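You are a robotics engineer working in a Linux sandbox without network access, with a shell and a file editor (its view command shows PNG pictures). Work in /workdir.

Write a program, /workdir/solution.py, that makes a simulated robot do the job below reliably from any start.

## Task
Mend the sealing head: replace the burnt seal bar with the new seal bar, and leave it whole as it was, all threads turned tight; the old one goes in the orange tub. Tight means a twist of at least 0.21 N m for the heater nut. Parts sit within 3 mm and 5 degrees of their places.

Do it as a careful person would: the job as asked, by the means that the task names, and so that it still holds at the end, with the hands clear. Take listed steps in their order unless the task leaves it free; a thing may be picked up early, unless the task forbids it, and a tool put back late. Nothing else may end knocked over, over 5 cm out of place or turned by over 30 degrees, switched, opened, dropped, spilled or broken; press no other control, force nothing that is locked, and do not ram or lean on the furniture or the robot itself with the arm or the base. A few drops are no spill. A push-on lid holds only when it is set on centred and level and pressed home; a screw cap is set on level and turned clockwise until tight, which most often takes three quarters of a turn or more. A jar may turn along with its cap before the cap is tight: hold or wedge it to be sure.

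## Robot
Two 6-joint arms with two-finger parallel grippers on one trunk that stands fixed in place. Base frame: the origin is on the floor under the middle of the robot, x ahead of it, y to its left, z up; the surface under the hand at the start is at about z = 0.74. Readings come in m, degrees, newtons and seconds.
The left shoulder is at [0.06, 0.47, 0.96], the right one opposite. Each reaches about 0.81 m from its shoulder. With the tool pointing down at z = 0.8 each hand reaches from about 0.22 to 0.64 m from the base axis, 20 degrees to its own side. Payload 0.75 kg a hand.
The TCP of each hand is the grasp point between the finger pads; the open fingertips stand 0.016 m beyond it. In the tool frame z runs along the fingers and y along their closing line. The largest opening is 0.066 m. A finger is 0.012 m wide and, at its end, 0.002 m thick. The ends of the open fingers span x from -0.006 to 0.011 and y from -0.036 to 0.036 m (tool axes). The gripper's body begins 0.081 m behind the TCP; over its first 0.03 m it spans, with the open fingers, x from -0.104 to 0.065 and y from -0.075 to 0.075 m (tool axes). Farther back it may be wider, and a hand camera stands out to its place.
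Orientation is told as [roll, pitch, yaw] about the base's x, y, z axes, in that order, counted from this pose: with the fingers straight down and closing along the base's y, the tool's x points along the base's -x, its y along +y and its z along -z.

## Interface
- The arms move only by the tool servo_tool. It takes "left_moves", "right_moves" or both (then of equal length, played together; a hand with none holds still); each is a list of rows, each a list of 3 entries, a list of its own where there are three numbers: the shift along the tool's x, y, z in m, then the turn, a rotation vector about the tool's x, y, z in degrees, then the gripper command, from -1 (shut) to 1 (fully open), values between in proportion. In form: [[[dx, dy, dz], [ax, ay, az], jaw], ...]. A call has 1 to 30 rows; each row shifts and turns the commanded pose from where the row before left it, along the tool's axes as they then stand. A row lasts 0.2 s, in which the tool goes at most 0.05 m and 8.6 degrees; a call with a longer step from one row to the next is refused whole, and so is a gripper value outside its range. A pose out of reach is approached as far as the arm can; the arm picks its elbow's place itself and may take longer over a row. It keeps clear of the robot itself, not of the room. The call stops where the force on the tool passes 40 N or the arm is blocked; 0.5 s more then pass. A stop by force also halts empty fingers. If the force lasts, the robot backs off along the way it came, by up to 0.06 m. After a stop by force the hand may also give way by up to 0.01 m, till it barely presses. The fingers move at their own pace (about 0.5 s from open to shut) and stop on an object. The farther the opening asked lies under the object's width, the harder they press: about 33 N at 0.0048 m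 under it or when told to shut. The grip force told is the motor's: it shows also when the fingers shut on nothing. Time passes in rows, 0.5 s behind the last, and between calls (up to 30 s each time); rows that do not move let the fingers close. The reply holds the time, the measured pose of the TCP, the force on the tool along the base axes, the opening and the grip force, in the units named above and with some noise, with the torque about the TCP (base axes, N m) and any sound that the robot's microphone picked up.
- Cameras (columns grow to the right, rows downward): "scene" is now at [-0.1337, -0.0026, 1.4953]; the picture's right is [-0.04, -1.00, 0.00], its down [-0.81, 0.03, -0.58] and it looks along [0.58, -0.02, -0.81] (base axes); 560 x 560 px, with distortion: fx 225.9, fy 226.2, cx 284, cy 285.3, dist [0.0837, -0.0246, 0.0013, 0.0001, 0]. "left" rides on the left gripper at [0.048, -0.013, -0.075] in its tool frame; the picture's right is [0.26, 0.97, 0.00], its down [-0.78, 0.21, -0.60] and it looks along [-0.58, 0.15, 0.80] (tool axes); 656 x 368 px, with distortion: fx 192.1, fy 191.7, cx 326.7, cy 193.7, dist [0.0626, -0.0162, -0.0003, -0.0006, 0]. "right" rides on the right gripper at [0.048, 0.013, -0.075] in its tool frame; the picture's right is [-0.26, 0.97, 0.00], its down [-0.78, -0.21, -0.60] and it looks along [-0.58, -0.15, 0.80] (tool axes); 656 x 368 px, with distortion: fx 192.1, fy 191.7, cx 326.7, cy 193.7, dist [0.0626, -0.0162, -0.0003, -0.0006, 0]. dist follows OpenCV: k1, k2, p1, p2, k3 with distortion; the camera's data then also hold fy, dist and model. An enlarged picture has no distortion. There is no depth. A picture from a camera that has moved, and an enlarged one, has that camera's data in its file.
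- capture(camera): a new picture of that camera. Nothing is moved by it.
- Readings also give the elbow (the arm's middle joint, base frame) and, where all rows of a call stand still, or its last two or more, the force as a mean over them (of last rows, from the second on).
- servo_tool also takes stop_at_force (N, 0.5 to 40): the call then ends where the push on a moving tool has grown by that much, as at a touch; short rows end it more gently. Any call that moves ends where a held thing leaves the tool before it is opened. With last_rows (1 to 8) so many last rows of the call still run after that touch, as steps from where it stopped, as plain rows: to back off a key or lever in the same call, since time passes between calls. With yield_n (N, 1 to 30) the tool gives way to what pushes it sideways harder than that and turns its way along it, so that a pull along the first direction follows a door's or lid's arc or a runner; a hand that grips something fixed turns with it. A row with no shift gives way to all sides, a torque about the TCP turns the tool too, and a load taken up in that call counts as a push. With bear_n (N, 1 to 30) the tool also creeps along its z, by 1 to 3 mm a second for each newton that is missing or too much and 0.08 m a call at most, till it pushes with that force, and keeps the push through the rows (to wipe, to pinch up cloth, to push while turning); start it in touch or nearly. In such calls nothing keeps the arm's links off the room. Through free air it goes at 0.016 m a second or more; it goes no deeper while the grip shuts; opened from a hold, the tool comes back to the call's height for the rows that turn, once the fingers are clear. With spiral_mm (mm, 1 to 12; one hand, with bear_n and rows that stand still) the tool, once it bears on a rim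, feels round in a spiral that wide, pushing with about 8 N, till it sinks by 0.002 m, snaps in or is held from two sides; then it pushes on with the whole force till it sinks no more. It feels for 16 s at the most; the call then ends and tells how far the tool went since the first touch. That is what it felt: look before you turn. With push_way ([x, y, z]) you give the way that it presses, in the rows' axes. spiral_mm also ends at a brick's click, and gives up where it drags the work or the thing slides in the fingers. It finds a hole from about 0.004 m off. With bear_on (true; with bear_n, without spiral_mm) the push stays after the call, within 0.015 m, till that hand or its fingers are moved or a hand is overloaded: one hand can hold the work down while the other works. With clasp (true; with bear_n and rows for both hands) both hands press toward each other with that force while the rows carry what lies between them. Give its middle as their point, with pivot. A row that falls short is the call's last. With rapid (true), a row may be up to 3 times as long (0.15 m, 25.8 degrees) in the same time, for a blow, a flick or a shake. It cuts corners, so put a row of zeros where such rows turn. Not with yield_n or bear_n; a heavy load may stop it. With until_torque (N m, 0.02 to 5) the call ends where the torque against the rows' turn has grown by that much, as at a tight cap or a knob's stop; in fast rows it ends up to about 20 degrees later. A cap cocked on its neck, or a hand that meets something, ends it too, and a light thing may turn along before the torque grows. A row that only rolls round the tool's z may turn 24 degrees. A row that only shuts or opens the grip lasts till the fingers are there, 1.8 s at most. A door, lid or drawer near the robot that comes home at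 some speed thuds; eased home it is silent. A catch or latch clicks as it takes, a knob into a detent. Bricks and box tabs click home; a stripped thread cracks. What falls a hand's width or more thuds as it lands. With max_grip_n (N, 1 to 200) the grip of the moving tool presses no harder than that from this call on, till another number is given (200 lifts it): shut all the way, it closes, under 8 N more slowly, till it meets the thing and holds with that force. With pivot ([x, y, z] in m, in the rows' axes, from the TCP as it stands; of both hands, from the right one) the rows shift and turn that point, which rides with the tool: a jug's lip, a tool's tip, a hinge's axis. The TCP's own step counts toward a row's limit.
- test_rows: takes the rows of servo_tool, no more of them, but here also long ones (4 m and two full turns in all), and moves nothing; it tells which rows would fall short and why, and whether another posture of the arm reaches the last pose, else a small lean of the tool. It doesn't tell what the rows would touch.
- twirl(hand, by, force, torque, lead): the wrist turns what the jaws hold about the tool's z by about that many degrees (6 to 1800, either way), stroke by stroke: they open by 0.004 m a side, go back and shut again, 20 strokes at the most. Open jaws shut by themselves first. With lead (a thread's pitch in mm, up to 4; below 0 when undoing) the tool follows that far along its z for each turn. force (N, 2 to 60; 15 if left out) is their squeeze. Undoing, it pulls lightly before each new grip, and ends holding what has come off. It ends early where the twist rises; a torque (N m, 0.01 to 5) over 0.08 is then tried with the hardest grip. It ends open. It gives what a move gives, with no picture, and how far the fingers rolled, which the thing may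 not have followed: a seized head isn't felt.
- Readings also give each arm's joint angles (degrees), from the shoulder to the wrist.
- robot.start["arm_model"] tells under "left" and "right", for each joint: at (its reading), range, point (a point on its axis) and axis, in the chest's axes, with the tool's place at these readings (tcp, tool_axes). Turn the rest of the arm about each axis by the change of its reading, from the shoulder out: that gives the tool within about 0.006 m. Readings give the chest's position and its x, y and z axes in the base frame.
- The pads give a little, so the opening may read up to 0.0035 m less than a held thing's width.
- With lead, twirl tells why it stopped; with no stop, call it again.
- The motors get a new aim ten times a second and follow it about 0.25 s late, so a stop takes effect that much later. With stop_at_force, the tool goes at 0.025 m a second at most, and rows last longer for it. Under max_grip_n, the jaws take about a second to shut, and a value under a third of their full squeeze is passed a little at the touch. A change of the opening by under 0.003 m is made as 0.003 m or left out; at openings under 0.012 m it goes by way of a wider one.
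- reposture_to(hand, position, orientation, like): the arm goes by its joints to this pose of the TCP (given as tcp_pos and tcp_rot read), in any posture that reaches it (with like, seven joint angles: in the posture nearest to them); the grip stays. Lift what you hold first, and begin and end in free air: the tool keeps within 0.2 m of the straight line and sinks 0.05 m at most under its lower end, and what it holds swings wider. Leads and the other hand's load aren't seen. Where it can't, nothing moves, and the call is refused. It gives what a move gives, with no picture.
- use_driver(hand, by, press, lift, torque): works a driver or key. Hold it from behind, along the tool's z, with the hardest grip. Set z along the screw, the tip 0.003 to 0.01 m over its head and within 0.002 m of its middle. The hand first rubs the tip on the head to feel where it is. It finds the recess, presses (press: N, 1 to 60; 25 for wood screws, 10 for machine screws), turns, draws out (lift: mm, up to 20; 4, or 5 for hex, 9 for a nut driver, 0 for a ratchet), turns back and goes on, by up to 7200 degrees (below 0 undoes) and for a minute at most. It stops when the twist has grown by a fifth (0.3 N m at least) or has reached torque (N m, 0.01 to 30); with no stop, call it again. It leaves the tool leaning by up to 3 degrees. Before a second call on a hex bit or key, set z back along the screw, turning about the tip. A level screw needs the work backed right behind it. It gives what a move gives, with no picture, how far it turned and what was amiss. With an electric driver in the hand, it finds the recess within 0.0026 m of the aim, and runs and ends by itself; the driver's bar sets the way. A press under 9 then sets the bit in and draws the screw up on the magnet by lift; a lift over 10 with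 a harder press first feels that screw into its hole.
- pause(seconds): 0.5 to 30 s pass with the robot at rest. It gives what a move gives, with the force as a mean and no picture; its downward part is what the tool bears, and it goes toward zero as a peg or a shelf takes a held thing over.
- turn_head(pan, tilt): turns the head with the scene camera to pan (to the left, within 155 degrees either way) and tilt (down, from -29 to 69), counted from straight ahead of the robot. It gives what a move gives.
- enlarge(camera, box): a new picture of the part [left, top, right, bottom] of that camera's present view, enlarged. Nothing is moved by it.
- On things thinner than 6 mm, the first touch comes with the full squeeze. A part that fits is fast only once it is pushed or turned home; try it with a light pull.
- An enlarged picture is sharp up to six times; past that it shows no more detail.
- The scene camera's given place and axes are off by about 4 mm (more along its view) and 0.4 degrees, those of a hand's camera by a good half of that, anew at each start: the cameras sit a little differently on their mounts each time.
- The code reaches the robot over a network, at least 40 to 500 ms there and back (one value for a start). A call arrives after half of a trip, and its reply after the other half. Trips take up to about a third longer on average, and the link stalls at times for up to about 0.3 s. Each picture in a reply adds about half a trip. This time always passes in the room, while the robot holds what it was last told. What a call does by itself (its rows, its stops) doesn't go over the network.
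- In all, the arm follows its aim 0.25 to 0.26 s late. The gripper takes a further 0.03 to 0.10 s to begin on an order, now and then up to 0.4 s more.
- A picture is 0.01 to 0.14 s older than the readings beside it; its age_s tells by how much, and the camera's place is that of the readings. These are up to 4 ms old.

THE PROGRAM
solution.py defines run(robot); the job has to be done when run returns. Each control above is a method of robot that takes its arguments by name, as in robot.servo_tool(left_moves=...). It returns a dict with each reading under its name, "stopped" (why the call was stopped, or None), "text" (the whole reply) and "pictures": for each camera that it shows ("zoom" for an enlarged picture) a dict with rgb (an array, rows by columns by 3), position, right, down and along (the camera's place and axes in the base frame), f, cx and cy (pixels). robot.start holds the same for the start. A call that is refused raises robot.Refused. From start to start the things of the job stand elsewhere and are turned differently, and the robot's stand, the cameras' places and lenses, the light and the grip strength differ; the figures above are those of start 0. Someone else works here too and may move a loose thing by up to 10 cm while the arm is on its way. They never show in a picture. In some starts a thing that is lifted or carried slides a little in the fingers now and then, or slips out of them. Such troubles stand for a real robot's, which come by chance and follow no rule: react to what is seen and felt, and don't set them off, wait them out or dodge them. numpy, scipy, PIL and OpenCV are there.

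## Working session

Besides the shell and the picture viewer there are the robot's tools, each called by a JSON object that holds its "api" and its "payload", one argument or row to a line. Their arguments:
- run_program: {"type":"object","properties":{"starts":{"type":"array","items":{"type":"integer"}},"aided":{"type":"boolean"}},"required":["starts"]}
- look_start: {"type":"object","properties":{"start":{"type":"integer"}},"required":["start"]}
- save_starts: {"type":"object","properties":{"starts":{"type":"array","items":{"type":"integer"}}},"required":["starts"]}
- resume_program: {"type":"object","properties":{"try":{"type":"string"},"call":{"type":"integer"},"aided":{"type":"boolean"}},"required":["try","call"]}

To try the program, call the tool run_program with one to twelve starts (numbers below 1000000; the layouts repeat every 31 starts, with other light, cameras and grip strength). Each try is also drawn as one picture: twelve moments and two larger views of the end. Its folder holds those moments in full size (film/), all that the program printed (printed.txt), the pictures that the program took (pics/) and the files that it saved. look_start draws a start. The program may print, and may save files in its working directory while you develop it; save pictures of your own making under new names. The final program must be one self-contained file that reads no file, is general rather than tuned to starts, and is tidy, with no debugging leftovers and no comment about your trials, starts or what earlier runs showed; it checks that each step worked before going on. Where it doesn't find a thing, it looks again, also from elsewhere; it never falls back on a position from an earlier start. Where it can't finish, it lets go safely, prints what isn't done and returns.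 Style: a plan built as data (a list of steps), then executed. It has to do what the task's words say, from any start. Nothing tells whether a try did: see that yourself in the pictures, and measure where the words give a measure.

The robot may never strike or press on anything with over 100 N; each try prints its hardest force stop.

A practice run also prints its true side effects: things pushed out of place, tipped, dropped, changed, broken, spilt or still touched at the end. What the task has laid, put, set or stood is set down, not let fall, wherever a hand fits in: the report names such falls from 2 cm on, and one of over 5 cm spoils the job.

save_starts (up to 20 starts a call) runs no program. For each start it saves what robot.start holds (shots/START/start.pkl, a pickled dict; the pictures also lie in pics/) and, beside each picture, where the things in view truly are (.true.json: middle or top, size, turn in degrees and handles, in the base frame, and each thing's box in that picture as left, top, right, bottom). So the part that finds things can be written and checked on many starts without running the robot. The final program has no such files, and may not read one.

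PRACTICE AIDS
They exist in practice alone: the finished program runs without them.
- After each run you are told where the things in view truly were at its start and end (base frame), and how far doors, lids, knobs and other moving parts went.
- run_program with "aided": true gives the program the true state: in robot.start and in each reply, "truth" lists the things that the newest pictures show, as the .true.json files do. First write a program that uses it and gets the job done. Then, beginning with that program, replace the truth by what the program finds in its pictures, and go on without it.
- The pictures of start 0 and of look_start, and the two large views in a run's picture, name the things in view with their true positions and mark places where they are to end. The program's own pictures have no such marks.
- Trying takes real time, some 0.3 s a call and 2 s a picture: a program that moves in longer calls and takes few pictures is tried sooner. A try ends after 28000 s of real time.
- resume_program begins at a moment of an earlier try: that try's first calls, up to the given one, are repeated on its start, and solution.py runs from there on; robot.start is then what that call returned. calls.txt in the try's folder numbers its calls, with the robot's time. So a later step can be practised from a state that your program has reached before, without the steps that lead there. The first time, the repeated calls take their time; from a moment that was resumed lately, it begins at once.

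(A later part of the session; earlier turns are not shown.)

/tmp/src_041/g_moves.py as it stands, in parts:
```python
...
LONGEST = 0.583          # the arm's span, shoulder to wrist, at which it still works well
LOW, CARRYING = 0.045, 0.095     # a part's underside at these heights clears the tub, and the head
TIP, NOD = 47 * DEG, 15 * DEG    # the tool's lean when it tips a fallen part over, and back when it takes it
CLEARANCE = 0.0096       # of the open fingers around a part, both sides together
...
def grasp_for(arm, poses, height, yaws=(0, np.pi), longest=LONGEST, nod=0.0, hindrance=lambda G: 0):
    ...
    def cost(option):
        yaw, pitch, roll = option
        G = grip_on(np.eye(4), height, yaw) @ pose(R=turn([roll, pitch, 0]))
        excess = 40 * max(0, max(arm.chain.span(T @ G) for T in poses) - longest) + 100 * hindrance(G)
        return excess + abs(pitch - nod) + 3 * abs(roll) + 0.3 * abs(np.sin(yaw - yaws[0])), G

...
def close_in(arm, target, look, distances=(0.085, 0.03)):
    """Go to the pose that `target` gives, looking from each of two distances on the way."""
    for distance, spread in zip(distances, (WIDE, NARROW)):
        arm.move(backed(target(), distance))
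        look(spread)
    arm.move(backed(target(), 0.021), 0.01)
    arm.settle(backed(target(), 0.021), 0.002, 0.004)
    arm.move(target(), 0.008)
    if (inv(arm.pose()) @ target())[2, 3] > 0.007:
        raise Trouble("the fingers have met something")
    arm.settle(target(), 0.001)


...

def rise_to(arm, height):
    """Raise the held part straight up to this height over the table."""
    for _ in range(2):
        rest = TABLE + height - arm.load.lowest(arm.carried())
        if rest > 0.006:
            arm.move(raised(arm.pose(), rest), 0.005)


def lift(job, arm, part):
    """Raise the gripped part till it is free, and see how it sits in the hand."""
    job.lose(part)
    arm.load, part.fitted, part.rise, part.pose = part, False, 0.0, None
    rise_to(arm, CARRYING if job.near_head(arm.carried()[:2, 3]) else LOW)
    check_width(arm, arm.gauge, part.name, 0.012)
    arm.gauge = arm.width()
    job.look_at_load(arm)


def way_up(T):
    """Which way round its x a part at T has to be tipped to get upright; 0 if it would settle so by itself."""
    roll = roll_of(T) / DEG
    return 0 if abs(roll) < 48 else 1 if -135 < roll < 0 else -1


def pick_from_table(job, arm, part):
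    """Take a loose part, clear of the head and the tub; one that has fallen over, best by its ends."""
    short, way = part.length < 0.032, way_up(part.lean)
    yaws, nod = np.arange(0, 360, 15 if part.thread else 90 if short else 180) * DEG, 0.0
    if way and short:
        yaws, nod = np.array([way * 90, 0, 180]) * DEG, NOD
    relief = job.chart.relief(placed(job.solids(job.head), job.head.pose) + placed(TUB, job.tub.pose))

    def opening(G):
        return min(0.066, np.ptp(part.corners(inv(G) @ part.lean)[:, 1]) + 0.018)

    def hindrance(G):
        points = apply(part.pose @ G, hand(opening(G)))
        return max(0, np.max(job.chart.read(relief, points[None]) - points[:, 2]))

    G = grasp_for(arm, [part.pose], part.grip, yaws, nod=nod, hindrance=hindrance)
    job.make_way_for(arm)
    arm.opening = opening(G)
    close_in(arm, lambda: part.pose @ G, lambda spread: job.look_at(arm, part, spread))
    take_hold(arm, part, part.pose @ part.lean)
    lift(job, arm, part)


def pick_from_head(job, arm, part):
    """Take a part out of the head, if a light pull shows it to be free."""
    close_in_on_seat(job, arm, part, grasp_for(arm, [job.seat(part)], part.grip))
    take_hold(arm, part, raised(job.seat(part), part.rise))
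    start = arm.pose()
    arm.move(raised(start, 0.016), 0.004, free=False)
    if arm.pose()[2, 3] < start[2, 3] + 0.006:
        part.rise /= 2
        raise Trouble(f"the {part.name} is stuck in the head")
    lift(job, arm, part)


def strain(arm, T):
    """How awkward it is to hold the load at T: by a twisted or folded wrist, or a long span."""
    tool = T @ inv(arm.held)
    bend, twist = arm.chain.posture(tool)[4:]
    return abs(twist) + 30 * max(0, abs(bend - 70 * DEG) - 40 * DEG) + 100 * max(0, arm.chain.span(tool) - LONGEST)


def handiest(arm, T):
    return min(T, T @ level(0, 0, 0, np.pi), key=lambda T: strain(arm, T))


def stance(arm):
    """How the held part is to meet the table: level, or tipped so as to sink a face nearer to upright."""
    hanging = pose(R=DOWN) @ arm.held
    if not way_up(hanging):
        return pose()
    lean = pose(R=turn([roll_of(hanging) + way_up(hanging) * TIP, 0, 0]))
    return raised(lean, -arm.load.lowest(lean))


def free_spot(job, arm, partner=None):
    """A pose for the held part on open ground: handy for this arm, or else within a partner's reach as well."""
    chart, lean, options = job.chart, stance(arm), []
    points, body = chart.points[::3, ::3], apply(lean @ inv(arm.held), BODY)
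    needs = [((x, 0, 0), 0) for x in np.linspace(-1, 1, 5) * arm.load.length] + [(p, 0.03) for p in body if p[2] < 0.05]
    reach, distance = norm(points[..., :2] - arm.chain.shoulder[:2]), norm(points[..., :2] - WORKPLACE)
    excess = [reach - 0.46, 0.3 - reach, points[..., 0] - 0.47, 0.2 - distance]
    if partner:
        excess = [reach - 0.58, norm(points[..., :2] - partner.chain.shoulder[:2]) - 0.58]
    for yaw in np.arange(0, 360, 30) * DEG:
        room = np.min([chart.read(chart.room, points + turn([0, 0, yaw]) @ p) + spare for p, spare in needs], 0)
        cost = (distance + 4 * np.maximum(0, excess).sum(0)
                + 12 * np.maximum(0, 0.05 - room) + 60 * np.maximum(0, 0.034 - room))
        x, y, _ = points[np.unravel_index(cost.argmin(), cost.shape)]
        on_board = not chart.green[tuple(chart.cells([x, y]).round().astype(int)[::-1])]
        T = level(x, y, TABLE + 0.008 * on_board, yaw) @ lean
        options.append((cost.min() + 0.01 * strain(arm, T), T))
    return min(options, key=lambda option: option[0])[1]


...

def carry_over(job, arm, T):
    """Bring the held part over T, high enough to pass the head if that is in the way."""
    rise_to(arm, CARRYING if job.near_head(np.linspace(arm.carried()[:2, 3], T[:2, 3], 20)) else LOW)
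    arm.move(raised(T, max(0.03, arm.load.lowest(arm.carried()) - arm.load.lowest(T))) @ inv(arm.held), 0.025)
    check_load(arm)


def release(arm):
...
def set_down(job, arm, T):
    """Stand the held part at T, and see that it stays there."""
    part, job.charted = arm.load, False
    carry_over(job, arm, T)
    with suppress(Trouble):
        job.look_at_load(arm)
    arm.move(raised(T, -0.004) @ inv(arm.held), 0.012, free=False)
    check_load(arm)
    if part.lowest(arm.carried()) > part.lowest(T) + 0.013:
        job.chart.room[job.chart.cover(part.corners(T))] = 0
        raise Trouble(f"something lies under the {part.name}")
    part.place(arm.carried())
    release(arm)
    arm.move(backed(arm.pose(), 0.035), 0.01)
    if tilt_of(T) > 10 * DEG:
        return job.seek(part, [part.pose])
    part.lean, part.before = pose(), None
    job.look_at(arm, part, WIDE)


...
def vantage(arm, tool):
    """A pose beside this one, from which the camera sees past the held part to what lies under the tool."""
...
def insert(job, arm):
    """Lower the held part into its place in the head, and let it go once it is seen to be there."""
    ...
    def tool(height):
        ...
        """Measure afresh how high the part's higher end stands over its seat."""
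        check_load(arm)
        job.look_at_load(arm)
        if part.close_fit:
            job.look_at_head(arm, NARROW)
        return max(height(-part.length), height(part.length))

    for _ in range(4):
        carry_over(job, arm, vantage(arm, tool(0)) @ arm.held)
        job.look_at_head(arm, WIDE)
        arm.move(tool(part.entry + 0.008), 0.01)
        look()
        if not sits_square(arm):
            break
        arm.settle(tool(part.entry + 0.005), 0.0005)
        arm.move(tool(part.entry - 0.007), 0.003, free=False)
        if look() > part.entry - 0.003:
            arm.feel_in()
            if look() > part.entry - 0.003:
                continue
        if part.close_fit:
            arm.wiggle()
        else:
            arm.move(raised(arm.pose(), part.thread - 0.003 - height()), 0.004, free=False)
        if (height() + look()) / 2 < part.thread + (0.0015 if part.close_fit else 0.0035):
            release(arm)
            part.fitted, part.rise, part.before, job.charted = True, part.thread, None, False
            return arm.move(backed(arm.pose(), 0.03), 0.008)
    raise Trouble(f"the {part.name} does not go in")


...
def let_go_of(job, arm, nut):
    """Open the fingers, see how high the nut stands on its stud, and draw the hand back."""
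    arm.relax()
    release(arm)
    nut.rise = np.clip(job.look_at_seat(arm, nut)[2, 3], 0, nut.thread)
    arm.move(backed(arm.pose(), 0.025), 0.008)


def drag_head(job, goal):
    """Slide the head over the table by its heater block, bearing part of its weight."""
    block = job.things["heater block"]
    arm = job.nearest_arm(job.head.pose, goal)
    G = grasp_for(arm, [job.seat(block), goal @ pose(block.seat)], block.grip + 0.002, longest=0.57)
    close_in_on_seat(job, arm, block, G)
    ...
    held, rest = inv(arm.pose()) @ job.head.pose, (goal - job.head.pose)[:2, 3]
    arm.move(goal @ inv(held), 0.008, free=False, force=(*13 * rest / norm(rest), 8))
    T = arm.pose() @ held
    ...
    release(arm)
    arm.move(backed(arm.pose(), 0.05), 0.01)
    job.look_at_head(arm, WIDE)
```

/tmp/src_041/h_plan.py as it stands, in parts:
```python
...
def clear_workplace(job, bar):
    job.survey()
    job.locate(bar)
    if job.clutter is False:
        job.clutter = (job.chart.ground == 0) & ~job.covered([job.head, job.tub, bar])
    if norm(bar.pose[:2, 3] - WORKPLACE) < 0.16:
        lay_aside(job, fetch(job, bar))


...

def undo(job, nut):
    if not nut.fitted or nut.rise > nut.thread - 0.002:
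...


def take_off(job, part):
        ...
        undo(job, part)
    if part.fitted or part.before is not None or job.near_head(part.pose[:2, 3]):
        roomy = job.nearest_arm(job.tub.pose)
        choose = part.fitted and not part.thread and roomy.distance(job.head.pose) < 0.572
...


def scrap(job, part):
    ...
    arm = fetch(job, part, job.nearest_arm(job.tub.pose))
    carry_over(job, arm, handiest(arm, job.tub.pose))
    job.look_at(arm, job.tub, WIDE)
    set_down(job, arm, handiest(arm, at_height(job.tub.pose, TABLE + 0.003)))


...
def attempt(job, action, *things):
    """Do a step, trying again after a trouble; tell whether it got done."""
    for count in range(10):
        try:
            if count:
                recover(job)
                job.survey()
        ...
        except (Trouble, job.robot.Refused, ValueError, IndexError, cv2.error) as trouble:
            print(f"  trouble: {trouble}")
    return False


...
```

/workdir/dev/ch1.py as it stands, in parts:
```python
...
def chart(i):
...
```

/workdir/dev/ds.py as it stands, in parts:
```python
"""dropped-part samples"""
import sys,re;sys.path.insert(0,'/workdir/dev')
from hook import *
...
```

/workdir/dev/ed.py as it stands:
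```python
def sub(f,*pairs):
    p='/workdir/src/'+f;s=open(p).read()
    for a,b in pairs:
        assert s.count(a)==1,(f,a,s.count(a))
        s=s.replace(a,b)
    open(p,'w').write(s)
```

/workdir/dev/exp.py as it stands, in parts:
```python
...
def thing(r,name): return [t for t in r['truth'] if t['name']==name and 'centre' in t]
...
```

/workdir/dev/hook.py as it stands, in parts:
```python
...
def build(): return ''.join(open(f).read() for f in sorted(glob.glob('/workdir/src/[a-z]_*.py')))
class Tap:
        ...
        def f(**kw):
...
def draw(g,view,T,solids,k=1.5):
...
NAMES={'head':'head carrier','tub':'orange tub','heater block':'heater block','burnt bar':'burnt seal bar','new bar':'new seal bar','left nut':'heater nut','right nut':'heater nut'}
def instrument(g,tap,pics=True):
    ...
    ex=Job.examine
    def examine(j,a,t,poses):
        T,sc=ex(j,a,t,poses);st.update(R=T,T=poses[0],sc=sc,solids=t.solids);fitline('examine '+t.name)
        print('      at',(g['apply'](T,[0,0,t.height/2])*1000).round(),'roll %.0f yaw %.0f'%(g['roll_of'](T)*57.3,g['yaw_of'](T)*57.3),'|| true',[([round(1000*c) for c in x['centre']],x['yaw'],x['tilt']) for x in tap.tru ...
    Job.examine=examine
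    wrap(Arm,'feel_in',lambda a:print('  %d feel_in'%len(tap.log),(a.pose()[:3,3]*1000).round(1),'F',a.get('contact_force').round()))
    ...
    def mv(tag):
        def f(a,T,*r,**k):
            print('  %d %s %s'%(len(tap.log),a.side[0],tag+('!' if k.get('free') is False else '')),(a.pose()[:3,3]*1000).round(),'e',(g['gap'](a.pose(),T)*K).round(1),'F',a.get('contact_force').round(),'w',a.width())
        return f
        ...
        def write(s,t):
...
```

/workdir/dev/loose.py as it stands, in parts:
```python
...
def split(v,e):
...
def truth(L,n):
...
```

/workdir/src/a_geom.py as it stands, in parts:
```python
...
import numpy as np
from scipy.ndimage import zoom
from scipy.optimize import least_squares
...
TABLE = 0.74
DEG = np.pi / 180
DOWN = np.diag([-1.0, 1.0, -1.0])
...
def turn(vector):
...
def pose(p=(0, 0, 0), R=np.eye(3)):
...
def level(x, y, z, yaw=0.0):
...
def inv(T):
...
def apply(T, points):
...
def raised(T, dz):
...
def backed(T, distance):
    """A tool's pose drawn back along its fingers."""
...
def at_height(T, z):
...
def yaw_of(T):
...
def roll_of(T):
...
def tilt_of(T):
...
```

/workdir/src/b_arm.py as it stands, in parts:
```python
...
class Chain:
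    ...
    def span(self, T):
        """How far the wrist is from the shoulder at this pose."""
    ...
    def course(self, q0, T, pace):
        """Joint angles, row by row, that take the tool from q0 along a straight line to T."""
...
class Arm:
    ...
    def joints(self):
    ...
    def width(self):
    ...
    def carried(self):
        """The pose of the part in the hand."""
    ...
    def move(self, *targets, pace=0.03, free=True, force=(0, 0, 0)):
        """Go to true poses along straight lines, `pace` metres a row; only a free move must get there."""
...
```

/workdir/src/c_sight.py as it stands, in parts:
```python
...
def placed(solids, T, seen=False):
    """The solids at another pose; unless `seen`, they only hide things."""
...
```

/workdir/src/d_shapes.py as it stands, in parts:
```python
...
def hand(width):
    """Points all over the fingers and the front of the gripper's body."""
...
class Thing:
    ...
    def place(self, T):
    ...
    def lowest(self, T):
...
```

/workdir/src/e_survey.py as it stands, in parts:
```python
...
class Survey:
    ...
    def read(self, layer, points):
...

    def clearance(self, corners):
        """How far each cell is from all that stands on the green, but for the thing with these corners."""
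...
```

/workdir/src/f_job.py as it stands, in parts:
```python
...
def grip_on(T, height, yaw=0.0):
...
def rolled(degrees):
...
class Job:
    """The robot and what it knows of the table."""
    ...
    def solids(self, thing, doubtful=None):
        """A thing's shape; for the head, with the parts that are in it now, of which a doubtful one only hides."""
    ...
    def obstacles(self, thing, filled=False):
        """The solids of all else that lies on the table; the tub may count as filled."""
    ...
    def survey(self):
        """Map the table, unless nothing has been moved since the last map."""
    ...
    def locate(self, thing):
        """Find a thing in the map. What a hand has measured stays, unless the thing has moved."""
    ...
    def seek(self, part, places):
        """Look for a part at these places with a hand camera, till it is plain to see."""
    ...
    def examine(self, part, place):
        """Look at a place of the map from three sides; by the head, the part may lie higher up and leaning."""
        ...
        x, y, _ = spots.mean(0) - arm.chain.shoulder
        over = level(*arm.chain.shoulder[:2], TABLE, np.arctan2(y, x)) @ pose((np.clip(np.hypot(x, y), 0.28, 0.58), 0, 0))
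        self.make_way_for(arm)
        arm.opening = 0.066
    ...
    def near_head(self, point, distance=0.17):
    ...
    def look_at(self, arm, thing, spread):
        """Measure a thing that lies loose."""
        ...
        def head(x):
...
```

```bash
cd /workdir; grep -n "def relief" -A8 /tmp/src_041/e_survey.py; cat > /tmp/e2.py <<'EOF'
import sys,re;sys.path.insert(0,'/workdir/dev')
from ed import sub
sub('e_survey.py',
('''    def clearance(self, corners):''','''    def depth(self, relief, points):
        """How far the deepest of these points lies under the relief."""
        return np.max(self.read(relief, points[None]) - points[:, 2])

    def clearance(self, corners):'''))
sub('g_moves.py',
('''LOW, CARRYING = 0.045, 0.095     # a part's underside at these heights clears the tub, and the head
TIP, NOD = 47 * DEG, 15 * DEG ''','''BOARD = 0.008            # its thickness
TIP, NOD = 52 * DEG, 24 * DEG '''),
('''        G = grip_on(np.eye(4), height, yaw) @ pose(R=turn([roll, pitch, 0]))
''','''        G = backed(grip_on(np.eye(4), height - 0.008, yaw) @ pose(R=turn([roll, pitch, 0])), 0.008)
'''),
('0.021), 0.01)','0.021), pace=0.01)'),('target(), 0.008)','target(), pace=0.008)'),
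('''def rise_to(arm, height):
    """Raise the held part straight up to this height over the table."""
    for _ in range(2):
        rest = TABLE + height - arm.load.lowest(arm.carried())
        if rest > 0.006:
            arm.move(raised(arm.pose(), rest), 0.005)
''','''def safe_heights(job, arm, tools):
    """For each pose of the tool: the least height at which the hand and its load keep clear of all else."""
    part, relief = arm.load, job.chart.relief(job.obstacles(arm.load, filled=True), 0.014, TABLE + BOARD)
    load = [box(x, (-part.width / 2, part.width / 2), (0, part.height)) for x in np.linspace(0, part.length, 5)]
    points = np.vstack([apply(arm.held, np.vstack(load)), hand(arm.width())])
    return np.array([T[2, 3] + job.chart.depth(relief, apply(T, points)) + 0.013 for T in tools])


def rise_clear(job, arm):
    height = safe_heights(job, arm, [arm.pose()])[0]
    for _ in range(2):
        if arm.pose()[2, 3] < height - 0.004:
            arm.move(at_height(arm.pose(), height), pace=0.005)
'''),
('''    rise_to(arm, CARRYING if job.near_head(arm.carried()[:2, 3]) else LOW)
    check_width''','''    rise_clear(job, arm)
    check_width'''),
('''def way_up(T):
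    """Which way round its x a part at T has to be tipped to get upright; 0 if it would settle so by itself."""
    roll = roll_of(T) / DEG
    return 0 if abs(roll) < 48 else 1 if -135 < roll < 0 else -1


''',''),
('''    """Take a loose part, clear of the head and the tub; one that has fallen over, best by its ends."""
    short, way = part.length < 0.032, way_up(part.lean)
''','''    """Take a loose part, clear of all else; one that has fallen over, best by its ends."""
    short, slant = part.length < 0.032, part.slant(part.lean)
'''),
('''    if way and short:
        yaws, nod = np.array([way * 90, 0, 180]) * DEG, NOD
    relief = job.chart.relief(placed(job.solids(job.head), job.head.pose) + placed(TUB, job.tub.pose))
''','''    if short and abs(slant) > 20 * DEG:
        yaws, nod = np.array([-np.sign(slant) * 90, 0, 180]) * DEG, min(NOD, abs(slant))
    relief = job.chart.relief(job.obstacles(part), 0.004, 0.0)
'''),
('''        points = apply(part.pose @ G, hand(opening(G)))
        return max(0, np.max(job.chart.read(relief, points[None]) - points[:, 2]))
''','''        return max(0, job.chart.depth(relief, apply(part.pose @ G, hand(opening(G)))))
'''),
('0.016), 0.004, free','0.016), pace=0.004, free'),
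('''    return abs(twist) + 30 * max(0, abs(bend - 70 * DEG) - 40 * DEG) + 100 * max(0, arm.chain.span(tool) - LONGEST)
''','''    excess = [abs(twist) - 160 * DEG, abs(bend - 70 * DEG) - 40 * DEG, arm.chain.span(tool) - LONGEST]
    return 0.3 * abs(twist) + np.maximum(0, excess) @ [10, 30, 100]
'''),
('''    """How the held part is to meet the table: level, or tipped so as to sink a face nearer to upright."""
    hanging = pose(R=DOWN) @ arm.held
    if not way_up(hanging):
        return pose()
    lean = pose(R=turn([roll_of(hanging) + way_up(hanging) * TIP, 0, 0]))
''','''    """How the held part is to meet the table: upright, or tipped towards that as far as the hand can lean."""
    hanging = pose(R=DOWN) @ arm.held
    lean = rolled((roll_of(hanging) - np.clip(arm.load.slant(hanging), -TIP, TIP)) / DEG)
'''),
('TABLE + 0.008 * on_board','TABLE + BOARD * on_board'),
('0.01 * strain','0.05 * strain'),
('''    """Bring the held part over T, high enough to pass the head if that is in the way."""
    rise_to(arm, CARRYING if job.near_head(np.linspace(arm.carried()[:2, 3], T[:2, 3], 20)) else LOW)
    arm.move(raised(T, max(0.03, arm.load.lowest(arm.carried()) - arm.load.lowest(T))) @ inv(arm.held), 0.025)
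''','''    """Bring the held part to T, or just clear of what lies there; on the way it stays low, lest it fall far."""
    rise_clear(job, arm)
    tools = [arm.chain.fk(q) for q in arm.chain.course(arm.joints() + arm.offsets, T @ inv(arm.held), 0.01)]
    heights = maximum_filter1d(safe_heights(job, arm, tools), 3)
    heights[[0, -1]] = np.maximum(heights[[0, -1]], [tools[0][2, 3], tools[-1][2, 3]])
    arm.move(*map(at_height, tools, heights), pace=0.011)
'''),
('''    carry_over(job, arm, T)
    with''','''    carry_over(job, arm, raised(T, 0.015))
    with'''),
('inv(arm.held), 0.012, free','inv(arm.held), pace=0.008, free'),
('''    part.place(arm.carried())
    release(arm)
    arm.move(backed(arm.pose(), 0.035), 0.01)
    if tilt_of(T) > 10 * DEG:
        return job.seek(part, [part.pose])
    part.lean, part.before = pose(), None
''','''    part.place(pose(arm.carried()[:3, 3], T[:3, :3]))
    release(arm)
    arm.move(backed(arm.pose(), 0.035), pace=0.01)
    if abs(part.slant(T)) > 5 * DEG:
        return job.seek(part, [part.pose])
    part.before = None
'''),
('''        carry_over(job, arm, vantage(arm, tool(0)) @ arm.held)
''','''        carry_over(job, arm, at_height(vantage(arm, tool(0)) @ arm.held, TABLE + 0.095))
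'''),
('0.008), 0.01)','0.008), pace=0.01)'),('0.007), 0.003, free','0.007), pace=0.003, free'),
('height()), 0.004, free','height()), pace=0.004, free'),
('''            part.fitted, part.rise, part.before, job.charted = True, part.thread, None, False
            return arm.move(backed(arm.pose(), 0.03), 0.008)''','''            part.fitted, part.rise, part.lean, part.before, job.charted = True, part.thread, pose(), None, False
            return arm.move(backed(arm.pose(), 0.03), pace=0.008)'''),
('0.025), 0.008)','0.025), pace=0.008)'),('inv(held), 0.008, free','inv(held), pace=0.008, free'),('0.05), 0.01)','0.05), pace=0.01)'))
sub('a_geom.py',('import zoom','import maximum_filter1d, zoom'))
sub('h_plan.py',
('''    if part.fitted or part.before is not None or job.near_head(part.pose[:2, 3]):
''','''    trace(job, part)
    if part.fitted or job.near_head(part.pose[:3, 3], 0.1 + part.length):
'''),
('''def undo(job, nut):''','''def trace(job, part):
    """Bring the map up to date, and find a part again if it has been lost."""
    job.survey()
    if part.before is not None:
        job.locate(part)


def undo(job, nut):'''),
('''    job.survey()
    if part.pose is not None and np.all(np.abs((inv(job.tub.pose) @ part.pose)[:2, 3]) < (0.068, 0.048)) \\
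            and part.pose[2, 3] < TABLE + 0.015:
        return
''','''    trace(job, part)
    if not part.fitted and np.all(np.abs((inv(job.tub.pose) @ part.pose)[:3, 3]) < (0.068, 0.048, 0.02)):
        return
'''),
('''    carry_over(job, arm, handiest(arm, job.tub.pose))
    job.look_at(arm, job.tub, WIDE)
    set_down(job, arm, handiest(arm, at_height(job.tub.pose, TABLE + 0.003)))
''','''    carry_over(job, arm, handiest(arm, job.tub.pose, stance(arm)))
    job.look_at(arm, job.tub, WIDE)
    set_down(job, arm, handiest(arm, level(*job.tub.pose[:2, 3], TABLE + 0.003, yaw_of(job.tub.pose)), stance(arm)))
'''),
('''    for count in range(10):
        try:
            if count:
''','''    tries = 0
    while tries < 12:
        try:
            if tries:
'''),
('''            print(f"  trouble: {trouble}")
''','''            print(f"  trouble: {trouble}")
            tries += 1 + getattr(trouble, "tries", 0)
'''))
sub('g_moves.py',
('''def handiest(arm, T):
    return min(T, T @ level(0, 0, 0, np.pi), key=lambda T: strain(arm, T))
''','''def handiest(arm, T, lean=np.eye(4)):
    return min(T @ lean, T @ level(0, 0, 0, np.pi) @ lean, key=lambda T: strain(arm, T))
'''))
EOF
python3 /tmp/e2.py && grep -n "\.move(" src/*.py | grep -v "pace=" ; awk 'length>120{print FILENAME":"FNR": "length}' src/*.py; cat dev/x_col.py
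```

```text
90:    def relief(self, solids):
91-        """For each cell: how high these solids reach over it or close by."""
92-        layer = np.zeros(self.top.shape, np.float32)
93-        for points in sorted((solid.points for solid in solids), key=lambda points: points[:, 2].max()):
94-            cv2.fillConvexPoly(layer, cv2.convexHull(self.cells(points).round().astype(np.int32)), points[:, 2].max())
95-        return cv2.dilate(layer, disc(3))
96-
97-    def clearance(self, corners):
98-        """How far each cell is from all that stands on the green, but for the thing with these corners."""
src/f_job.py:162:        arm.move(at_height(arm.pose(), max(arm.pose()[2, 3], TABLE + 0.11)))
src/g_moves.py:31:        arm.move(backed(target(), distance))
src/h_plan.py:136:    arm.move(at_height(arm.pose(), max(arm.pose()[2, 3], TABLE + 0.12)))
src/h_plan.py:137:    arm.move(min(across, key=arm.chain.span))
src/f_job.py:159: 122
SAMPLES=[];XC=[]
def raw(v): return dict(rgb=v.rgb,pose=v.pose,f=v.f,centre=v.centre,screens=[s.points for s in v.screens])
def scene(job):
    for arm in job.arms.values(): job.stand_back(arm)
    return [raw(job.enlarge("scene",job.lens,box(0.29,(y-0.2,y+0.2),(TABLE,TABLE+0.05))+[0.46,0,0],4)) for y in Survey.STRIPS]
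def true_of(job,part):
    ts=job.robot.truth[NAMES[part.name]]
    if part.thread:
        other=job.things['right nut' if part.name=='left nut' else 'left nut']
        ref=job.seat(other)[:3,3] if other.fitted else other.last
        ts=[t for t in ts if norm(np.array(t['centre'])-ref)>.028]
    return ts[0] if ts else None
def delta(job): return np.r_[job.head.pose[:2,3]-job.robot.truth['head carrier'][0]['centre'][:2],0]
def crude(job,part):
    for k in range(3):
        t=true_of(job,part)
        if t is None or t['centre'][2]<.7: return None
        c=np.array(t['centre'])+delta(job)*(1 if k!=1 else .3)
        T=level(c[0],c[1],c[2]-part.height/2,t['yaw']*DEG+(np.pi/2 if part.thread and k==1 else 0));arm=job.nearest_arm(T)
        job.make_way_for(arm);G=grasp_for(arm,[T],part.grip+.001)
        arm.opening=.055
        try:
            arm.move(raised(T@G,max(.05,TABLE+.125-T[2,3]-part.grip)));arm.move(T@G,.01,free=False);arm.grip(0)
            arm.move(at_height(arm.pose(),TABLE+.125),.02)
        except Trouble: arm.opening=.055;job.stand_back(arm);continue
        if arm.width()>.012: return arm
def collect(job,part,kinds):
    rng=np.random.default_rng(int(abs(job.head.pose[0,3])*1e7)+len(SAMPLES))
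    if not XC: job.survey();XC.append(job.chart)
    for kind in kinds:
        before=scene(job);t0=true_of(job,part);was=part.fitted;arm=None
        try:
            if part.fitted:
                arm=job.nearest_arm(job.seat(part));pick_from_head(job,arm,part)
            else: arm=crude(job,part)
            if arm is None: print('DROP no pick',part.name);break
            if kind=='table':
                ch=XC[0];P=ch.points;reach=norm(P[...,:2]-arm.chain.shoulder[:2])
                ok=(ch.room>max(.06,part.length+.02))&(reach>.33)&(reach<.52)&(norm(P[...,:2]-job.head.pose[:2,3])>.16)&(ch.distances(ch.top)>.11)
                for o in job.things.values():
                    if o is not part and hasattr(o,'last'): ok&=norm(P[...,:2]-o.last[:2])>o.length+part.length+.03
                if not ok.any(): ok=(ch.room>.04)&(reach<.55)
                x,y,_=P[ok][rng.integers(ok.sum())];b=np.arctan2(y-arm.chain.shoulder[1],x-arm.chain.shoulder[0])
                T=grip_on(level(x,y,TABLE,b+rng.uniform(-1.6,1.6)),.075)
                arm.move(at_height(T,TABLE+.125));arm.move(T@pose(R=turn([rng.choice([-1,1])*rng.uniform(.1,.85),rng.uniform(-.6,.4),0])))
            else:
                sx=np.sign((inv(job.head.pose)@pose(arm.chain.shoulder))[0,3])
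                T=grip_on(job.head.pose@level(sx*rng.uniform(.0,.095),rng.uniform(-.05,.05),0,rng.uniform(-.6,.6)),.117)
                T=min((T,T@level(0,0,0,np.pi)),key=lambda T:abs(arm.chain.posture(T)[5]));arm.move(T)
        except Trouble as e: print('  trouble',e);arm=arm or job.nearest_arm(job.head.pose)
        at=arm.pose()[:3,3];arm.grip(.055);arm.load=None;part.fitted=False;part.rise=0;part.pose=part.before=None
        job.call('pause',seconds=1.5)
        after=scene(job);t=true_of(job,part)
        print('DROP',part.name,kind,(at*1000).round(),t and ([round(c*1000) for c in t['centre']],t['yaw'],t['tilt']))
        if t is None or t['centre'][2]<.7: part.last=np.zeros(3);break
        part.last=np.array(t['centre']);c=part.last+delta(job)+np.r_[rng.normal(0,.005,2),0]
        spot=level(c[0],c[1],TABLE);arm=job.nearest_arm(spot);job.make_way_for(arm);arm.opening=.066
        b=np.arctan2(c[1]-arm.chain.shoulder[1],c[0]-arm.chain.shoulder[0]);views=[]
        try:
            for k,(a,h,dx) in enumerate([(90,.135,-.02),(90,.12,.06),(0,.12,.06),(-90,.12,.06),(-90,max(.115*job.near_head(c[:2]),.06),0)]):
                arm.move(grip_on(spot@level(0,0,0,b+a*DEG),h)@pose((dx,0,0)),.045)
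                if k==1 and job.near_head(c[:2]):
                    with suppress(Trouble): job.look_at_head(arm,WIDE)
                views.append(dict(raw(job.picture(arm,[level(c[0],c[1],c[2]-.01,y) for y in(0,1.57)],part.solids,WIDE)),head=job.head.pose,delta=delta(job)))
        except Trouble as e: print('  trouble',e)
        SAMPLES.append(dict(at=at,name=part.name,kind=kind,before=before,after=after,views=views,t0=t0,t=true_of(job,part),was=was,head=job.head.pose,tub=job.tub.pose,delta=delta(job),
            fitted=[n for n,o in job.things.items() if o.fitted],truth=dict(job.robot.truth)))
        pickle.dump(SAMPLES,open('samples.pkl','wb'))
    job.charted=False
def col(*kinds): return lambda job,part:collect(job,part,kinds)
def safe(f):
    def g(job,part):
        try: f(job,part)
        except Trouble as e:
            print('  trouble',e)
            for arm in job.arms.values(): arm.load=None;arm.grip(.06)
    return g
PLAN[4:]=[('c',safe(col('table')),'left nut'),('c',safe(col('table','table','table')),'new bar'),PLAN[5],
  ('c',safe(col('table','table')),'right nut'),('c',safe(col('head','head','table','table')),'heater block'),('c',safe(col('head','table')),'burnt bar'),('c',safe(col('head','head','head','table')),'new bar')]
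```

```bash
cd /workdir; python3 - <<'EOF'
import sys;sys.path.insert(0,'/workdir/dev')
from ed import sub
sub('f_job.py',('''        over = level(*arm.chain.shoulder[:2], TABLE, np.arctan2(y, x)) @ pose((np.clip(np.hypot(x, y), 0.28, 0.58), 0, 0))
''','''        reach = np.clip(np.hypot(x, y), 0.28, 0.58)
        over = level(*arm.chain.shoulder[:2], TABLE, np.arctan2(y, x)) @ pose((reach, 0, 0))
'''))
s=open('dev/hook.py').read()
a=s.index("    def examine(j,a,t,poses):");b=s.index("    Job.examine=examine")
s=s[:a]+'''    def examine(j,t,place):
        t0=time.time();T,sc=ex(j,t,place)
        print('  %d examine'%len(tap.log),t.name,(place*1000).round(),'support %.0f'%sc,'at',(g['apply'](T,[0,0,t.height/2])*1000).round(),'roll %.0f yaw %.0f'%(g['roll_of'](T)*57.3,g['yaw_of'](T)*57.3),'%.0fs'%(time.time()-t0),'|| true',[([round(1000*c) for c in x['centre']],x['yaw'],x['tilt']) for x in tap.truth.get(NAMES[t.name],[])]);return T,sc
    wl=g['way_it_lies']
    def way_it_lies(views,thing,spots,faces):
        T,sc=wl(views,thing,spots,faces)
        if pics: cv2.imwrite('x%03d.jpg'%len(tap.log),np.hstack([cv2.resize(draw(g,v,T,thing.details,1.2),(500,400)) for v in views])[...,::-1])
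        return T,sc
    g['way_it_lies']=way_it_lies
'''+s[b:]
s=s.replace('''        def f(a,T,*r,**k):
''','''        def f(a,*r,**k):
            T=[x for x in r if isinstance(x,np.ndarray)][-1]
''')
open('dev/hook.py','w').write(s)
EOF
python3 dev/mk.py; python3 -c "
import sys;sys.path.insert(0,'dev')
from hook import *
g={};exec(build(),g);print(len(build().split('\n')))"; cat dev/dry.py; ls runs | tail -12; df -h /workdir | tail -1; du -sh runs
```

```text
1760
"""offline: replay a log through solution.py up to the first live call"""
import sys;sys.path.insert(0,'/workdir/dev')
from hook import *
exec(build())
s=pickle.load(open('/workdir/shots/0/start.pkl','rb'))
class R: start=s
job=Job(R)
for a in job.arms.values():
    print(a.joints()/DEG,gap(a.chain.fk(a.chain.angles(a.get('joint angles'))),a.read()),a.chain.posture(grip_on(level(.35,0,0),.82,.5))/DEG)
040_start21
040_start23
040_start24
040_start4
041_start36
041_start38
041_start39
041_start45
041_start46
041_start49
041_start54
041_start55
/dev/vda        252G   13G   69G  17% /
11G	runs
```

{"api": "run_program", "payload": {
  "starts": [13,25,27,29,45,49,55,3,8,17],
  "aided": true
}}

```text
start 13: the program ran to its end; ended at 1255 s after 752 calls; force stops 0; side effects: none; picture: runs/042_start13/film.png
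truly, at the start (base frame, m): head carrier middle [0.377, -0.019, 0.778], turned -96.0 degrees; new seal bar middle [0.478, 0.216, 0.758], turned 2.0 degrees; heater block middle [0.377, -0.019, 0.795], turned -96.0 degrees; heater nut middle [0.383, 0.035, 0.809], turned -96.0 degrees; heater nut middle [0.371, -0.072, 0.809], turned -96.0 degrees; burnt seal bar middle [0.377, -0.019, 0.772], turned -96.0 degrees; orange tub top [0.413, -0.316, 0.743], turned -94.0 degrees; repair kit board middle [0.438, 0.28, 0.744], turned -80.0 degrees; orange tub middle [0.413, -0.316, 0.757], turned -94.0 degrees
truly, at the end (base frame, m): head carrier middle [0.376, -0.019, 0.778], turned -95.0 degrees; new seal bar middle [0.375, -0.018, 0.772], turned -95.0 degrees; heater block middle [0.375, -0.018, 0.795], turned -95.0 degrees; heater nut middle [0.381, 0.035, 0.809], turned 123.0 degrees; heater nut middle [0.371, -0.072, 0.809], turned -49.0 degrees; burnt seal bar middle [0.415, -0.319, 0.754], turned -95.0 degrees; orange tub top [0.413, -0.316, 0.743], turned -94.0 degrees; orange tub middle [0.413, -0.316, 0.757], turned -94.0 degrees; repair kit board middle [0.438, 0.28, 0.744], turned -80.0 degrees
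  stop 116 stopped in row 2 (left hand): the held thing left the tool; the commanded pose is now the measured one [4:115]
  trouble: the left arm was stopped on its way [4:116]
The sealing head is mended. [21:752]
calls 752 real 1612

start 25: the program ran to its end; ended at 1034 s after 781 calls; force stops 0; side effects: none; picture: runs/042_start25/film.png
truly, at the start (base frame, m): head carrier middle [0.417, -0.08, 0.778], turned -77.0 degrees; new seal bar middle [0.356, 0.185, 0.757], turned -144.0 degrees; heater block middle [0.417, -0.08, 0.795], turned -77.0 degrees; heater nut middle [0.405, -0.027, 0.809], turned -77.0 degrees; heater nut middle [0.43, -0.132, 0.809], turned -77.0 degrees; burnt seal bar middle [0.417, -0.08, 0.772], turned -77.0 degrees; orange tub top [0.465, -0.277, 0.743], turned -80.0 degrees; orange tub middle [0.465, -0.277, 0.757], turned -80.0 degrees; repair kit board middle [0.496, 0.301, 0.744], turned -92.0 degrees
truly, at the end (base frame, m): head carrier middle [0.412, -0.075, 0.778], turned -77.0 degrees; new seal bar middle [0.411, -0.075, 0.772], turned 103.0 degrees; heater block middle [0.412, -0.075, 0.795], turned -77.0 degrees; heater nut middle [0.399, -0.022, 0.809], turned -147.0 degrees; heater nut middle [0.424, -0.128, 0.809], turned -107.0 degrees; burnt seal bar middle [0.443, -0.262, 0.754], turned -170.0 degrees; orange tub top [0.462, -0.277, 0.743], turned -80.0 degrees; orange tub middle [0.462, -0.277, 0.757], turned -80.0 degrees; repair kit board middle [0.497, 0.301, 0.744], turned -92.0 degrees
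  stop 273 stopped in row 30 (right hand): the held thing left the tool; the commanded pose is now the measured one [8:272]
  trouble: the right arm was stopped on its way [8:273]
  trouble: the new bar is not where it was [9:319]
The sealing head is mended. [21:781]
calls 781 real 1406

start 27: the program ran to its end; ended at 1186 s after 841 calls; force stops 0; side effects: none; picture: runs/042_start27/film.png
truly, at the start (base frame, m): head carrier middle [0.452, 0.064, 0.778], turned -71.0 degrees; new seal bar middle [0.622, 0.103, 0.75], turned -148.0 degrees; heater block middle [0.452, 0.064, 0.795], turned -71.0 degrees; heater nut middle [0.435, 0.116, 0.809], turned -71.0 degrees; heater nut middle [0.47, 0.013, 0.809], turned -71.0 degrees; burnt seal bar middle [0.452, 0.064, 0.772], turned -71.0 degrees; orange tub top [0.513, -0.223, 0.743], turned -106.0 degrees; orange tub middle [0.513, -0.223, 0.757], turned -106.0 degrees
truly, at the end (base frame, m): head carrier middle [0.451, 0.061, 0.778], turned -72.0 degrees; new seal bar middle [0.451, 0.062, 0.772], turned 108.0 degrees; heater block middle [0.451, 0.062, 0.795], turned -72.0 degrees; heater nut middle [0.435, 0.113, 0.809], turned -131.0 degrees; heater nut middle [0.468, 0.01, 0.809], turned -72.0 degrees; burnt seal bar middle [0.514, -0.225, 0.754], turned -106.0 degrees; orange tub top [0.513, -0.223, 0.743], turned -106.0 degrees; repair kit board middle [0.495, 0.4, 0.744], turned -90.0 degrees; orange tub middle [0.513, -0.223, 0.757], turned -106.0 degrees
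  stop 17 stopped in row 11 (left hand): the arm was blocked; the commanded pose is now the measured one [2:16]
  trouble: the head is not yet within reach [2:21]
  trouble: the fingers have met something [9:325]
  stop 753 stopped in row 1 (right hand): the held thing left the tool; the commanded pose is now the measured one [19:752]
  trouble: the right nut is not between the fingers [19:774]
The sealing head is mended. [21:841]
calls 841 real 1548

start 29: the program ran to its end; ended at 1044 s after 783 calls; force stops 0; side effects: none; picture: runs/042_start29/film.png
truly, at the start (base frame, m): head carrier middle [0.462, 0.077, 0.778], turned -156.0 degrees; new seal bar middle [0.612, 0.183, 0.756], turned 37.0 degrees; heater block middle [0.462, 0.077, 0.795], turned -156.0 degrees; heater nut middle [0.511, 0.099, 0.809], turned -156.0 degrees; heater nut middle [0.412, 0.055, 0.809], turned -156.0 degrees; burnt seal bar middle [0.462, 0.077, 0.772], turned -156.0 degrees; orange tub top [0.528, -0.284, 0.743], turned -91.0 degrees; orange tub middle [0.528, -0.284, 0.757], turned -91.0 degrees
truly, at the end (base frame, m): head carrier middle [0.464, 0.078, 0.778], turned -156.0 degrees; new seal bar middle [0.465, 0.078, 0.772], turned -156.0 degrees; heater block middle [0.465, 0.078, 0.795], turned -156.0 degrees; heater nut middle [0.514, 0.1, 0.809], turned 68.0 degrees; heater nut middle [0.415, 0.057, 0.809], turned -160.0 degrees; burnt seal bar middle [0.528, -0.283, 0.754], turned -91.0 degrees; orange tub top [0.528, -0.284, 0.743], turned -91.0 degrees; repair kit board middle [0.546, 0.346, 0.744], turned -99.0 degrees; orange tub middle [0.528, -0.284, 0.757], turned -91.0 degrees
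The sealing head is mended. [21:783]
calls 783 real 1418

start 45: the program ran to its end; ended at 1412 s after 842 calls; force stops 0; side effects: none; picture: runs/042_start45/film.png
truly, at the start (base frame, m): head carrier middle [0.437, -0.098, 0.778], turned -121.0 degrees; new seal bar middle [0.442, 0.158, 0.758], turned -51.0 degrees; heater block middle [0.437, -0.098, 0.795], turned -121.0 degrees; heater nut middle [0.465, -0.052, 0.809], turned -121.0 degrees; heater nut middle [0.41, -0.144, 0.809], turned -121.0 degrees; burnt seal bar middle [0.437, -0.098, 0.772], turned -121.0 degrees; orange tub top [0.393, -0.321, 0.743], turned -116.0 degrees; orange tub middle [0.393, -0.321, 0.757], turned -116.0 degrees; repair kit board middle [0.397, 0.284, 0.744], turned -91.0 degrees; leaflet middle [0.664, 0.003, 0.873], turned -86.0 degrees
truly, at the end (base frame, m): head carrier middle [0.443, -0.1, 0.778], turned -121.0 degrees; new seal bar middle [0.443, -0.099, 0.772], turned -121.0 degrees; heater block middle [0.443, -0.101, 0.795], turned -121.0 degrees; heater nut middle [0.471, -0.053, 0.809], turned 99.0 degrees; heater nut middle [0.416, -0.146, 0.809], turned -71.0 degrees; burnt seal bar middle [0.398, -0.322, 0.754], turned -115.0 degrees; orange tub top [0.392, -0.324, 0.743], turned -115.0 degrees; orange tub middle [0.392, -0.324, 0.757], turned -115.0 degrees; repair kit board middle [0.397, 0.285, 0.744], turned -91.0 degrees; air filter middle [0.66, 0.36, 0.747], turned 96.0 degrees
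  stop 120 stopped in row 9 (left hand): the held thing left the tool; the commanded pose is now the measured one [4:119]
  trouble: the left arm was stopped on its way [4:120]
  stop 345 stopped in row 14 (right hand): the held thing left the tool; the commanded pose is now the measured one [10:344]
  trouble: the right arm was stopped on its way [10:345]
The sealing head is mended. [21:842]
calls 842 real 1855

start 49: the program ran to its end; ended at 951 s after 740 calls; force stops 0; side effects: none; picture: runs/042_start49/film.png
truly, at the start (base frame, m): head carrier middle [0.433, -0.076, 0.778], turned -122.0 degrees; new seal bar middle [0.308, 0.221, 0.758], turned -110.0 degrees; heater block middle [0.433, -0.076, 0.795], turned -122.0 degrees; heater nut middle [0.462, -0.03, 0.809], turned -122.0 degrees; heater nut middle [0.404, -0.122, 0.809], turned -122.0 degrees; burnt seal bar middle [0.433, -0.076, 0.772], turned -122.0 degrees; orange tub top [0.42, -0.324, 0.743], turned -62.0 degrees; orange tub middle [0.42, -0.324, 0.757], turned -62.0 degrees; repair kit board middle [0.43, 0.281, 0.744], turned -98.0 degrees; leaflet middle [0.742, -0.055, 0.873], turned -75.0 degrees
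truly, at the end (base frame, m): head carrier middle [0.43, -0.074, 0.778], turned -122.0 degrees; new seal bar middle [0.43, -0.073, 0.772], turned -122.0 degrees; heater block middle [0.43, -0.073, 0.795], turned -122.0 degrees; heater nut middle [0.459, -0.028, 0.809], turned 113.0 degrees; heater nut middle [0.402, -0.119, 0.809], turned 114.0 degrees; burnt seal bar middle [0.421, -0.327, 0.754], turned 118.0 degrees; orange tub top [0.42, -0.324, 0.743], turned -62.0 degrees; orange tub middle [0.42, -0.324, 0.757], turned -62.0 degrees; repair kit board middle [0.43, 0.281, 0.744], turned -98.0 degrees
truly, parts that move: heat sealer arm turns from 0 (shut) to 22 (open) degrees: -0 at the start, -0 to -0 on the way, -0 at the end
The sealing head is mended. [21:740]
calls 740 real 1315

start 55: the program ran to its end; ended at 1064 s after 795 calls; force stops 0; side effects: none; picture: runs/042_start55/film.png
truly, at the start (base frame, m): head carrier middle [0.362, -0.058, 0.778], turned -116.0 degrees; new seal bar middle [0.425, 0.205, 0.758], turned 20.0 degrees; heater block middle [0.362, -0.058, 0.795], turned -116.0 degrees; heater nut middle [0.386, -0.01, 0.809], turned -116.0 degrees; heater nut middle [0.338, -0.107, 0.809], turned -116.0 degrees; burnt seal bar middle [0.362, -0.058, 0.772], turned -116.0 degrees; orange tub top [0.36, -0.296, 0.743], turned -83.0 degrees; orange tub middle [0.36, -0.296, 0.757], turned -83.0 degrees; repair kit board middle [0.386, 0.275, 0.744], turned -101.0 degrees; leaflet middle [0.691, 0.004, 0.873], turned -92.0 degrees
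truly, at the end (base frame, m): head carrier middle [0.362, -0.056, 0.778], turned -116.0 degrees; new seal bar middle [0.361, -0.055, 0.772], turned -116.0 degrees; heater block middle [0.362, -0.057, 0.795], turned -116.0 degrees; heater nut middle [0.386, -0.007, 0.809], turned -127.0 degrees; heater nut middle [0.338, -0.104, 0.809], turned 83.0 degrees; burnt seal bar middle [0.36, -0.296, 0.754], turned -82.0 degrees; orange tub top [0.36, -0.296, 0.743], turned -83.0 degrees; orange tub middle [0.36, -0.296, 0.757], turned -83.0 degrees; repair kit board middle [0.386, 0.275, 0.744], turned -101.0 degrees; air filter middle [0.66, 0.36, 0.747], turned 96.0 degrees
  stop 275 stopped in row 5 (right hand): the held thing left the tool; the commanded pose is now the measured one [8:274]
  trouble: the right arm was stopped on its way [8:275]
  trouble: the new bar is not where it was [9:323]
The sealing head is mended. [21:795]
calls 795 real 1497

start 3: the program ran to its end; ended at 930 s after 720 calls; force stops 0; side effects: none; picture: runs/042_start3/film.png
truly, at the start (base frame, m): head carrier middle [0.378, 0.089, 0.778], turned -38.0 degrees; new seal bar middle [0.396, 0.293, 0.758], turned -113.0 degrees; heater block middle [0.378, 0.089, 0.795], turned -38.0 degrees; heater nut middle [0.336, 0.122, 0.809], turned -38.0 degrees; heater nut middle [0.421, 0.056, 0.809], turned -38.0 degrees; burnt seal bar middle [0.378, 0.089, 0.772], turned -38.0 degrees; orange tub top [0.386, -0.213, 0.743], turned -94.0 degrees; orange tub middle [0.386, -0.213, 0.757], turned -94.0 degrees; repair kit board middle [0.373, 0.391, 0.744], turned -95.0 degrees; leaflet middle [0.7, 0.057, 0.873], turned -78.0 degrees; air filter middle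 [0.66, 0.46, 0.747], turned 96.0 degrees
truly, at the end (base frame, m): head carrier middle [0.375, 0.085, 0.778], turned -38.0 degrees; new seal bar middle [0.375, 0.086, 0.772], turned -38.0 degrees; heater block middle [0.375, 0.084, 0.795], turned -39.0 degrees; heater nut middle [0.333, 0.118, 0.809], turned 64.0 degrees; heater nut middle [0.417, 0.051, 0.809], turned -49.0 degrees; burnt seal bar middle [0.385, -0.212, 0.754], turned -94.0 degrees; orange tub top [0.386, -0.213, 0.743], turned -94.0 degrees; repair kit board middle [0.373, 0.391, 0.744], turned -95.0 degrees; orange tub middle [0.386, -0.213, 0.757], turned -94.0 degrees; air filter middle [0.66, 0.46, 0.747], turned 96.0 degrees
The sealing head is mended. [21:720]
calls 720 real 1295

start 8: the program ran to its end; ended at 1368 s after 904 calls; force stops 2, the hardest at 40 N; side effects: none; picture: runs/042_start8/film.png
truly, at the start (base frame, m): head carrier middle [0.351, -0.045, 0.778], turned -70.0 degrees; new seal bar middle [0.362, 0.273, 0.758], turned -49.0 degrees; heater block middle [0.351, -0.045, 0.795], turned -70.0 degrees; heater nut middle [0.332, 0.005, 0.809], turned -70.0 degrees; heater nut middle [0.37, -0.096, 0.809], turned -70.0 degrees; burnt seal bar middle [0.351, -0.045, 0.772], turned -70.0 degrees; orange tub top [0.42, -0.304, 0.743], turned -55.0 degrees; orange tub middle [0.42, -0.304, 0.757], turned -55.0 degrees; repair kit board middle [0.426, 0.268, 0.744], turned -85.0 degrees; leaflet middle [0.722, -0.029, 0.873], turned -88.0 degrees
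truly, at the end (base frame, m): head carrier middle [0.348, -0.045, 0.778], turned -70.0 degrees; new seal bar middle [0.347, -0.044, 0.772], turned -70.0 degrees; heater block middle [0.348, -0.045, 0.795], turned 110.0 degrees; heater nut middle [0.329, 0.006, 0.809], turned 79.0 degrees; heater nut middle [0.366, -0.095, 0.809], turned -70.0 degrees; burnt seal bar middle [0.423, -0.305, 0.754], turned 125.0 degrees; orange tub top [0.42, -0.304, 0.743], turned -55.0 degrees; orange tub middle [0.42, -0.304, 0.757], turned -55.0 degrees; repair kit board middle [0.427, 0.276, 0.744], turned -86.0 degrees
  trouble: the head is not where it was [10:331]
  stop 489 stopped in row 29 (left hand): the held thing left the tool; the commanded pose is now the measured one [14:488]
  trouble: the left arm was stopped on its way [14:489]
  stop 566 stopped in row 6 (left hand): the force on the tool passed its limit at 40 N (the readings are from after the stop); the commanded pose is  [14:565]
  trouble: the left arm was stopped on its way [14:566]
  stop 567 stopped in row 6 (left hand): the held thing left the tool; the commanded pose is now the measured one [14:566]
  trouble: the left arm was stopped on its way [14:567]
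  stop 601 stopped in row 6 (left hand): the force on the tool passed its limit at 40 N (the readings are from after the stop); the commanded pose is  [14:600]
  trouble: the left arm was stopped on its way [14:601]
  stop 602 stopped in row 6 (left hand): the held thing left the tool; the commanded pose is now the measured one [14:601]
  trouble: the left arm was stopped on its way [14:602]
The sealing head is mended. [21:904]
calls 904 real 1841

start 17: the program ran to its end; ended at 1125 s after 726 calls; force stops 0; side effects: none; picture: runs/042_start17/film.png
truly, at the start (base frame, m): head carrier middle [0.349, -0.087, 0.778], turned -57.0 degrees; new seal bar middle [0.541, 0.017, 0.75], turned 175.0 degrees; heater block middle [0.349, -0.087, 0.795], turned -57.0 degrees; heater nut middle [0.32, -0.042, 0.809], turned -57.0 degrees; heater nut middle [0.379, -0.132, 0.809], turned -57.0 degrees; burnt seal bar middle [0.349, -0.087, 0.772], turned -57.0 degrees; orange tub top [0.468, -0.319, 0.743], turned -111.0 degrees; orange tub middle [0.468, -0.319, 0.757], turned -111.0 degrees; repair kit board middle [0.413, 0.254, 0.744], turned -87.0 degrees; leaflet middle [0.742, -0.026, 0.873], turned -97.0 degrees
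truly, at the end (base frame, m): head carrier middle [0.346, -0.086, 0.778], turned -56.0 degrees; new seal bar middle [0.346, -0.086, 0.772], turned 124.0 degrees; heater block middle [0.345, -0.086, 0.795], turned -56.0 degrees; heater nut middle [0.316, -0.041, 0.809], turned 26.0 degrees; heater nut middle [0.376, -0.131, 0.809], turned -34.0 degrees; burnt seal bar middle [0.473, -0.317, 0.754], turned -110.0 degrees; orange tub top [0.468, -0.319, 0.743], turned -111.0 degrees; repair kit board middle [0.413, 0.254, 0.744], turned -87.0 degrees; orange tub middle [0.468, -0.319, 0.757], turned -111.0 degrees
The sealing head is mended. [21:726]
calls 726 real 1460
```

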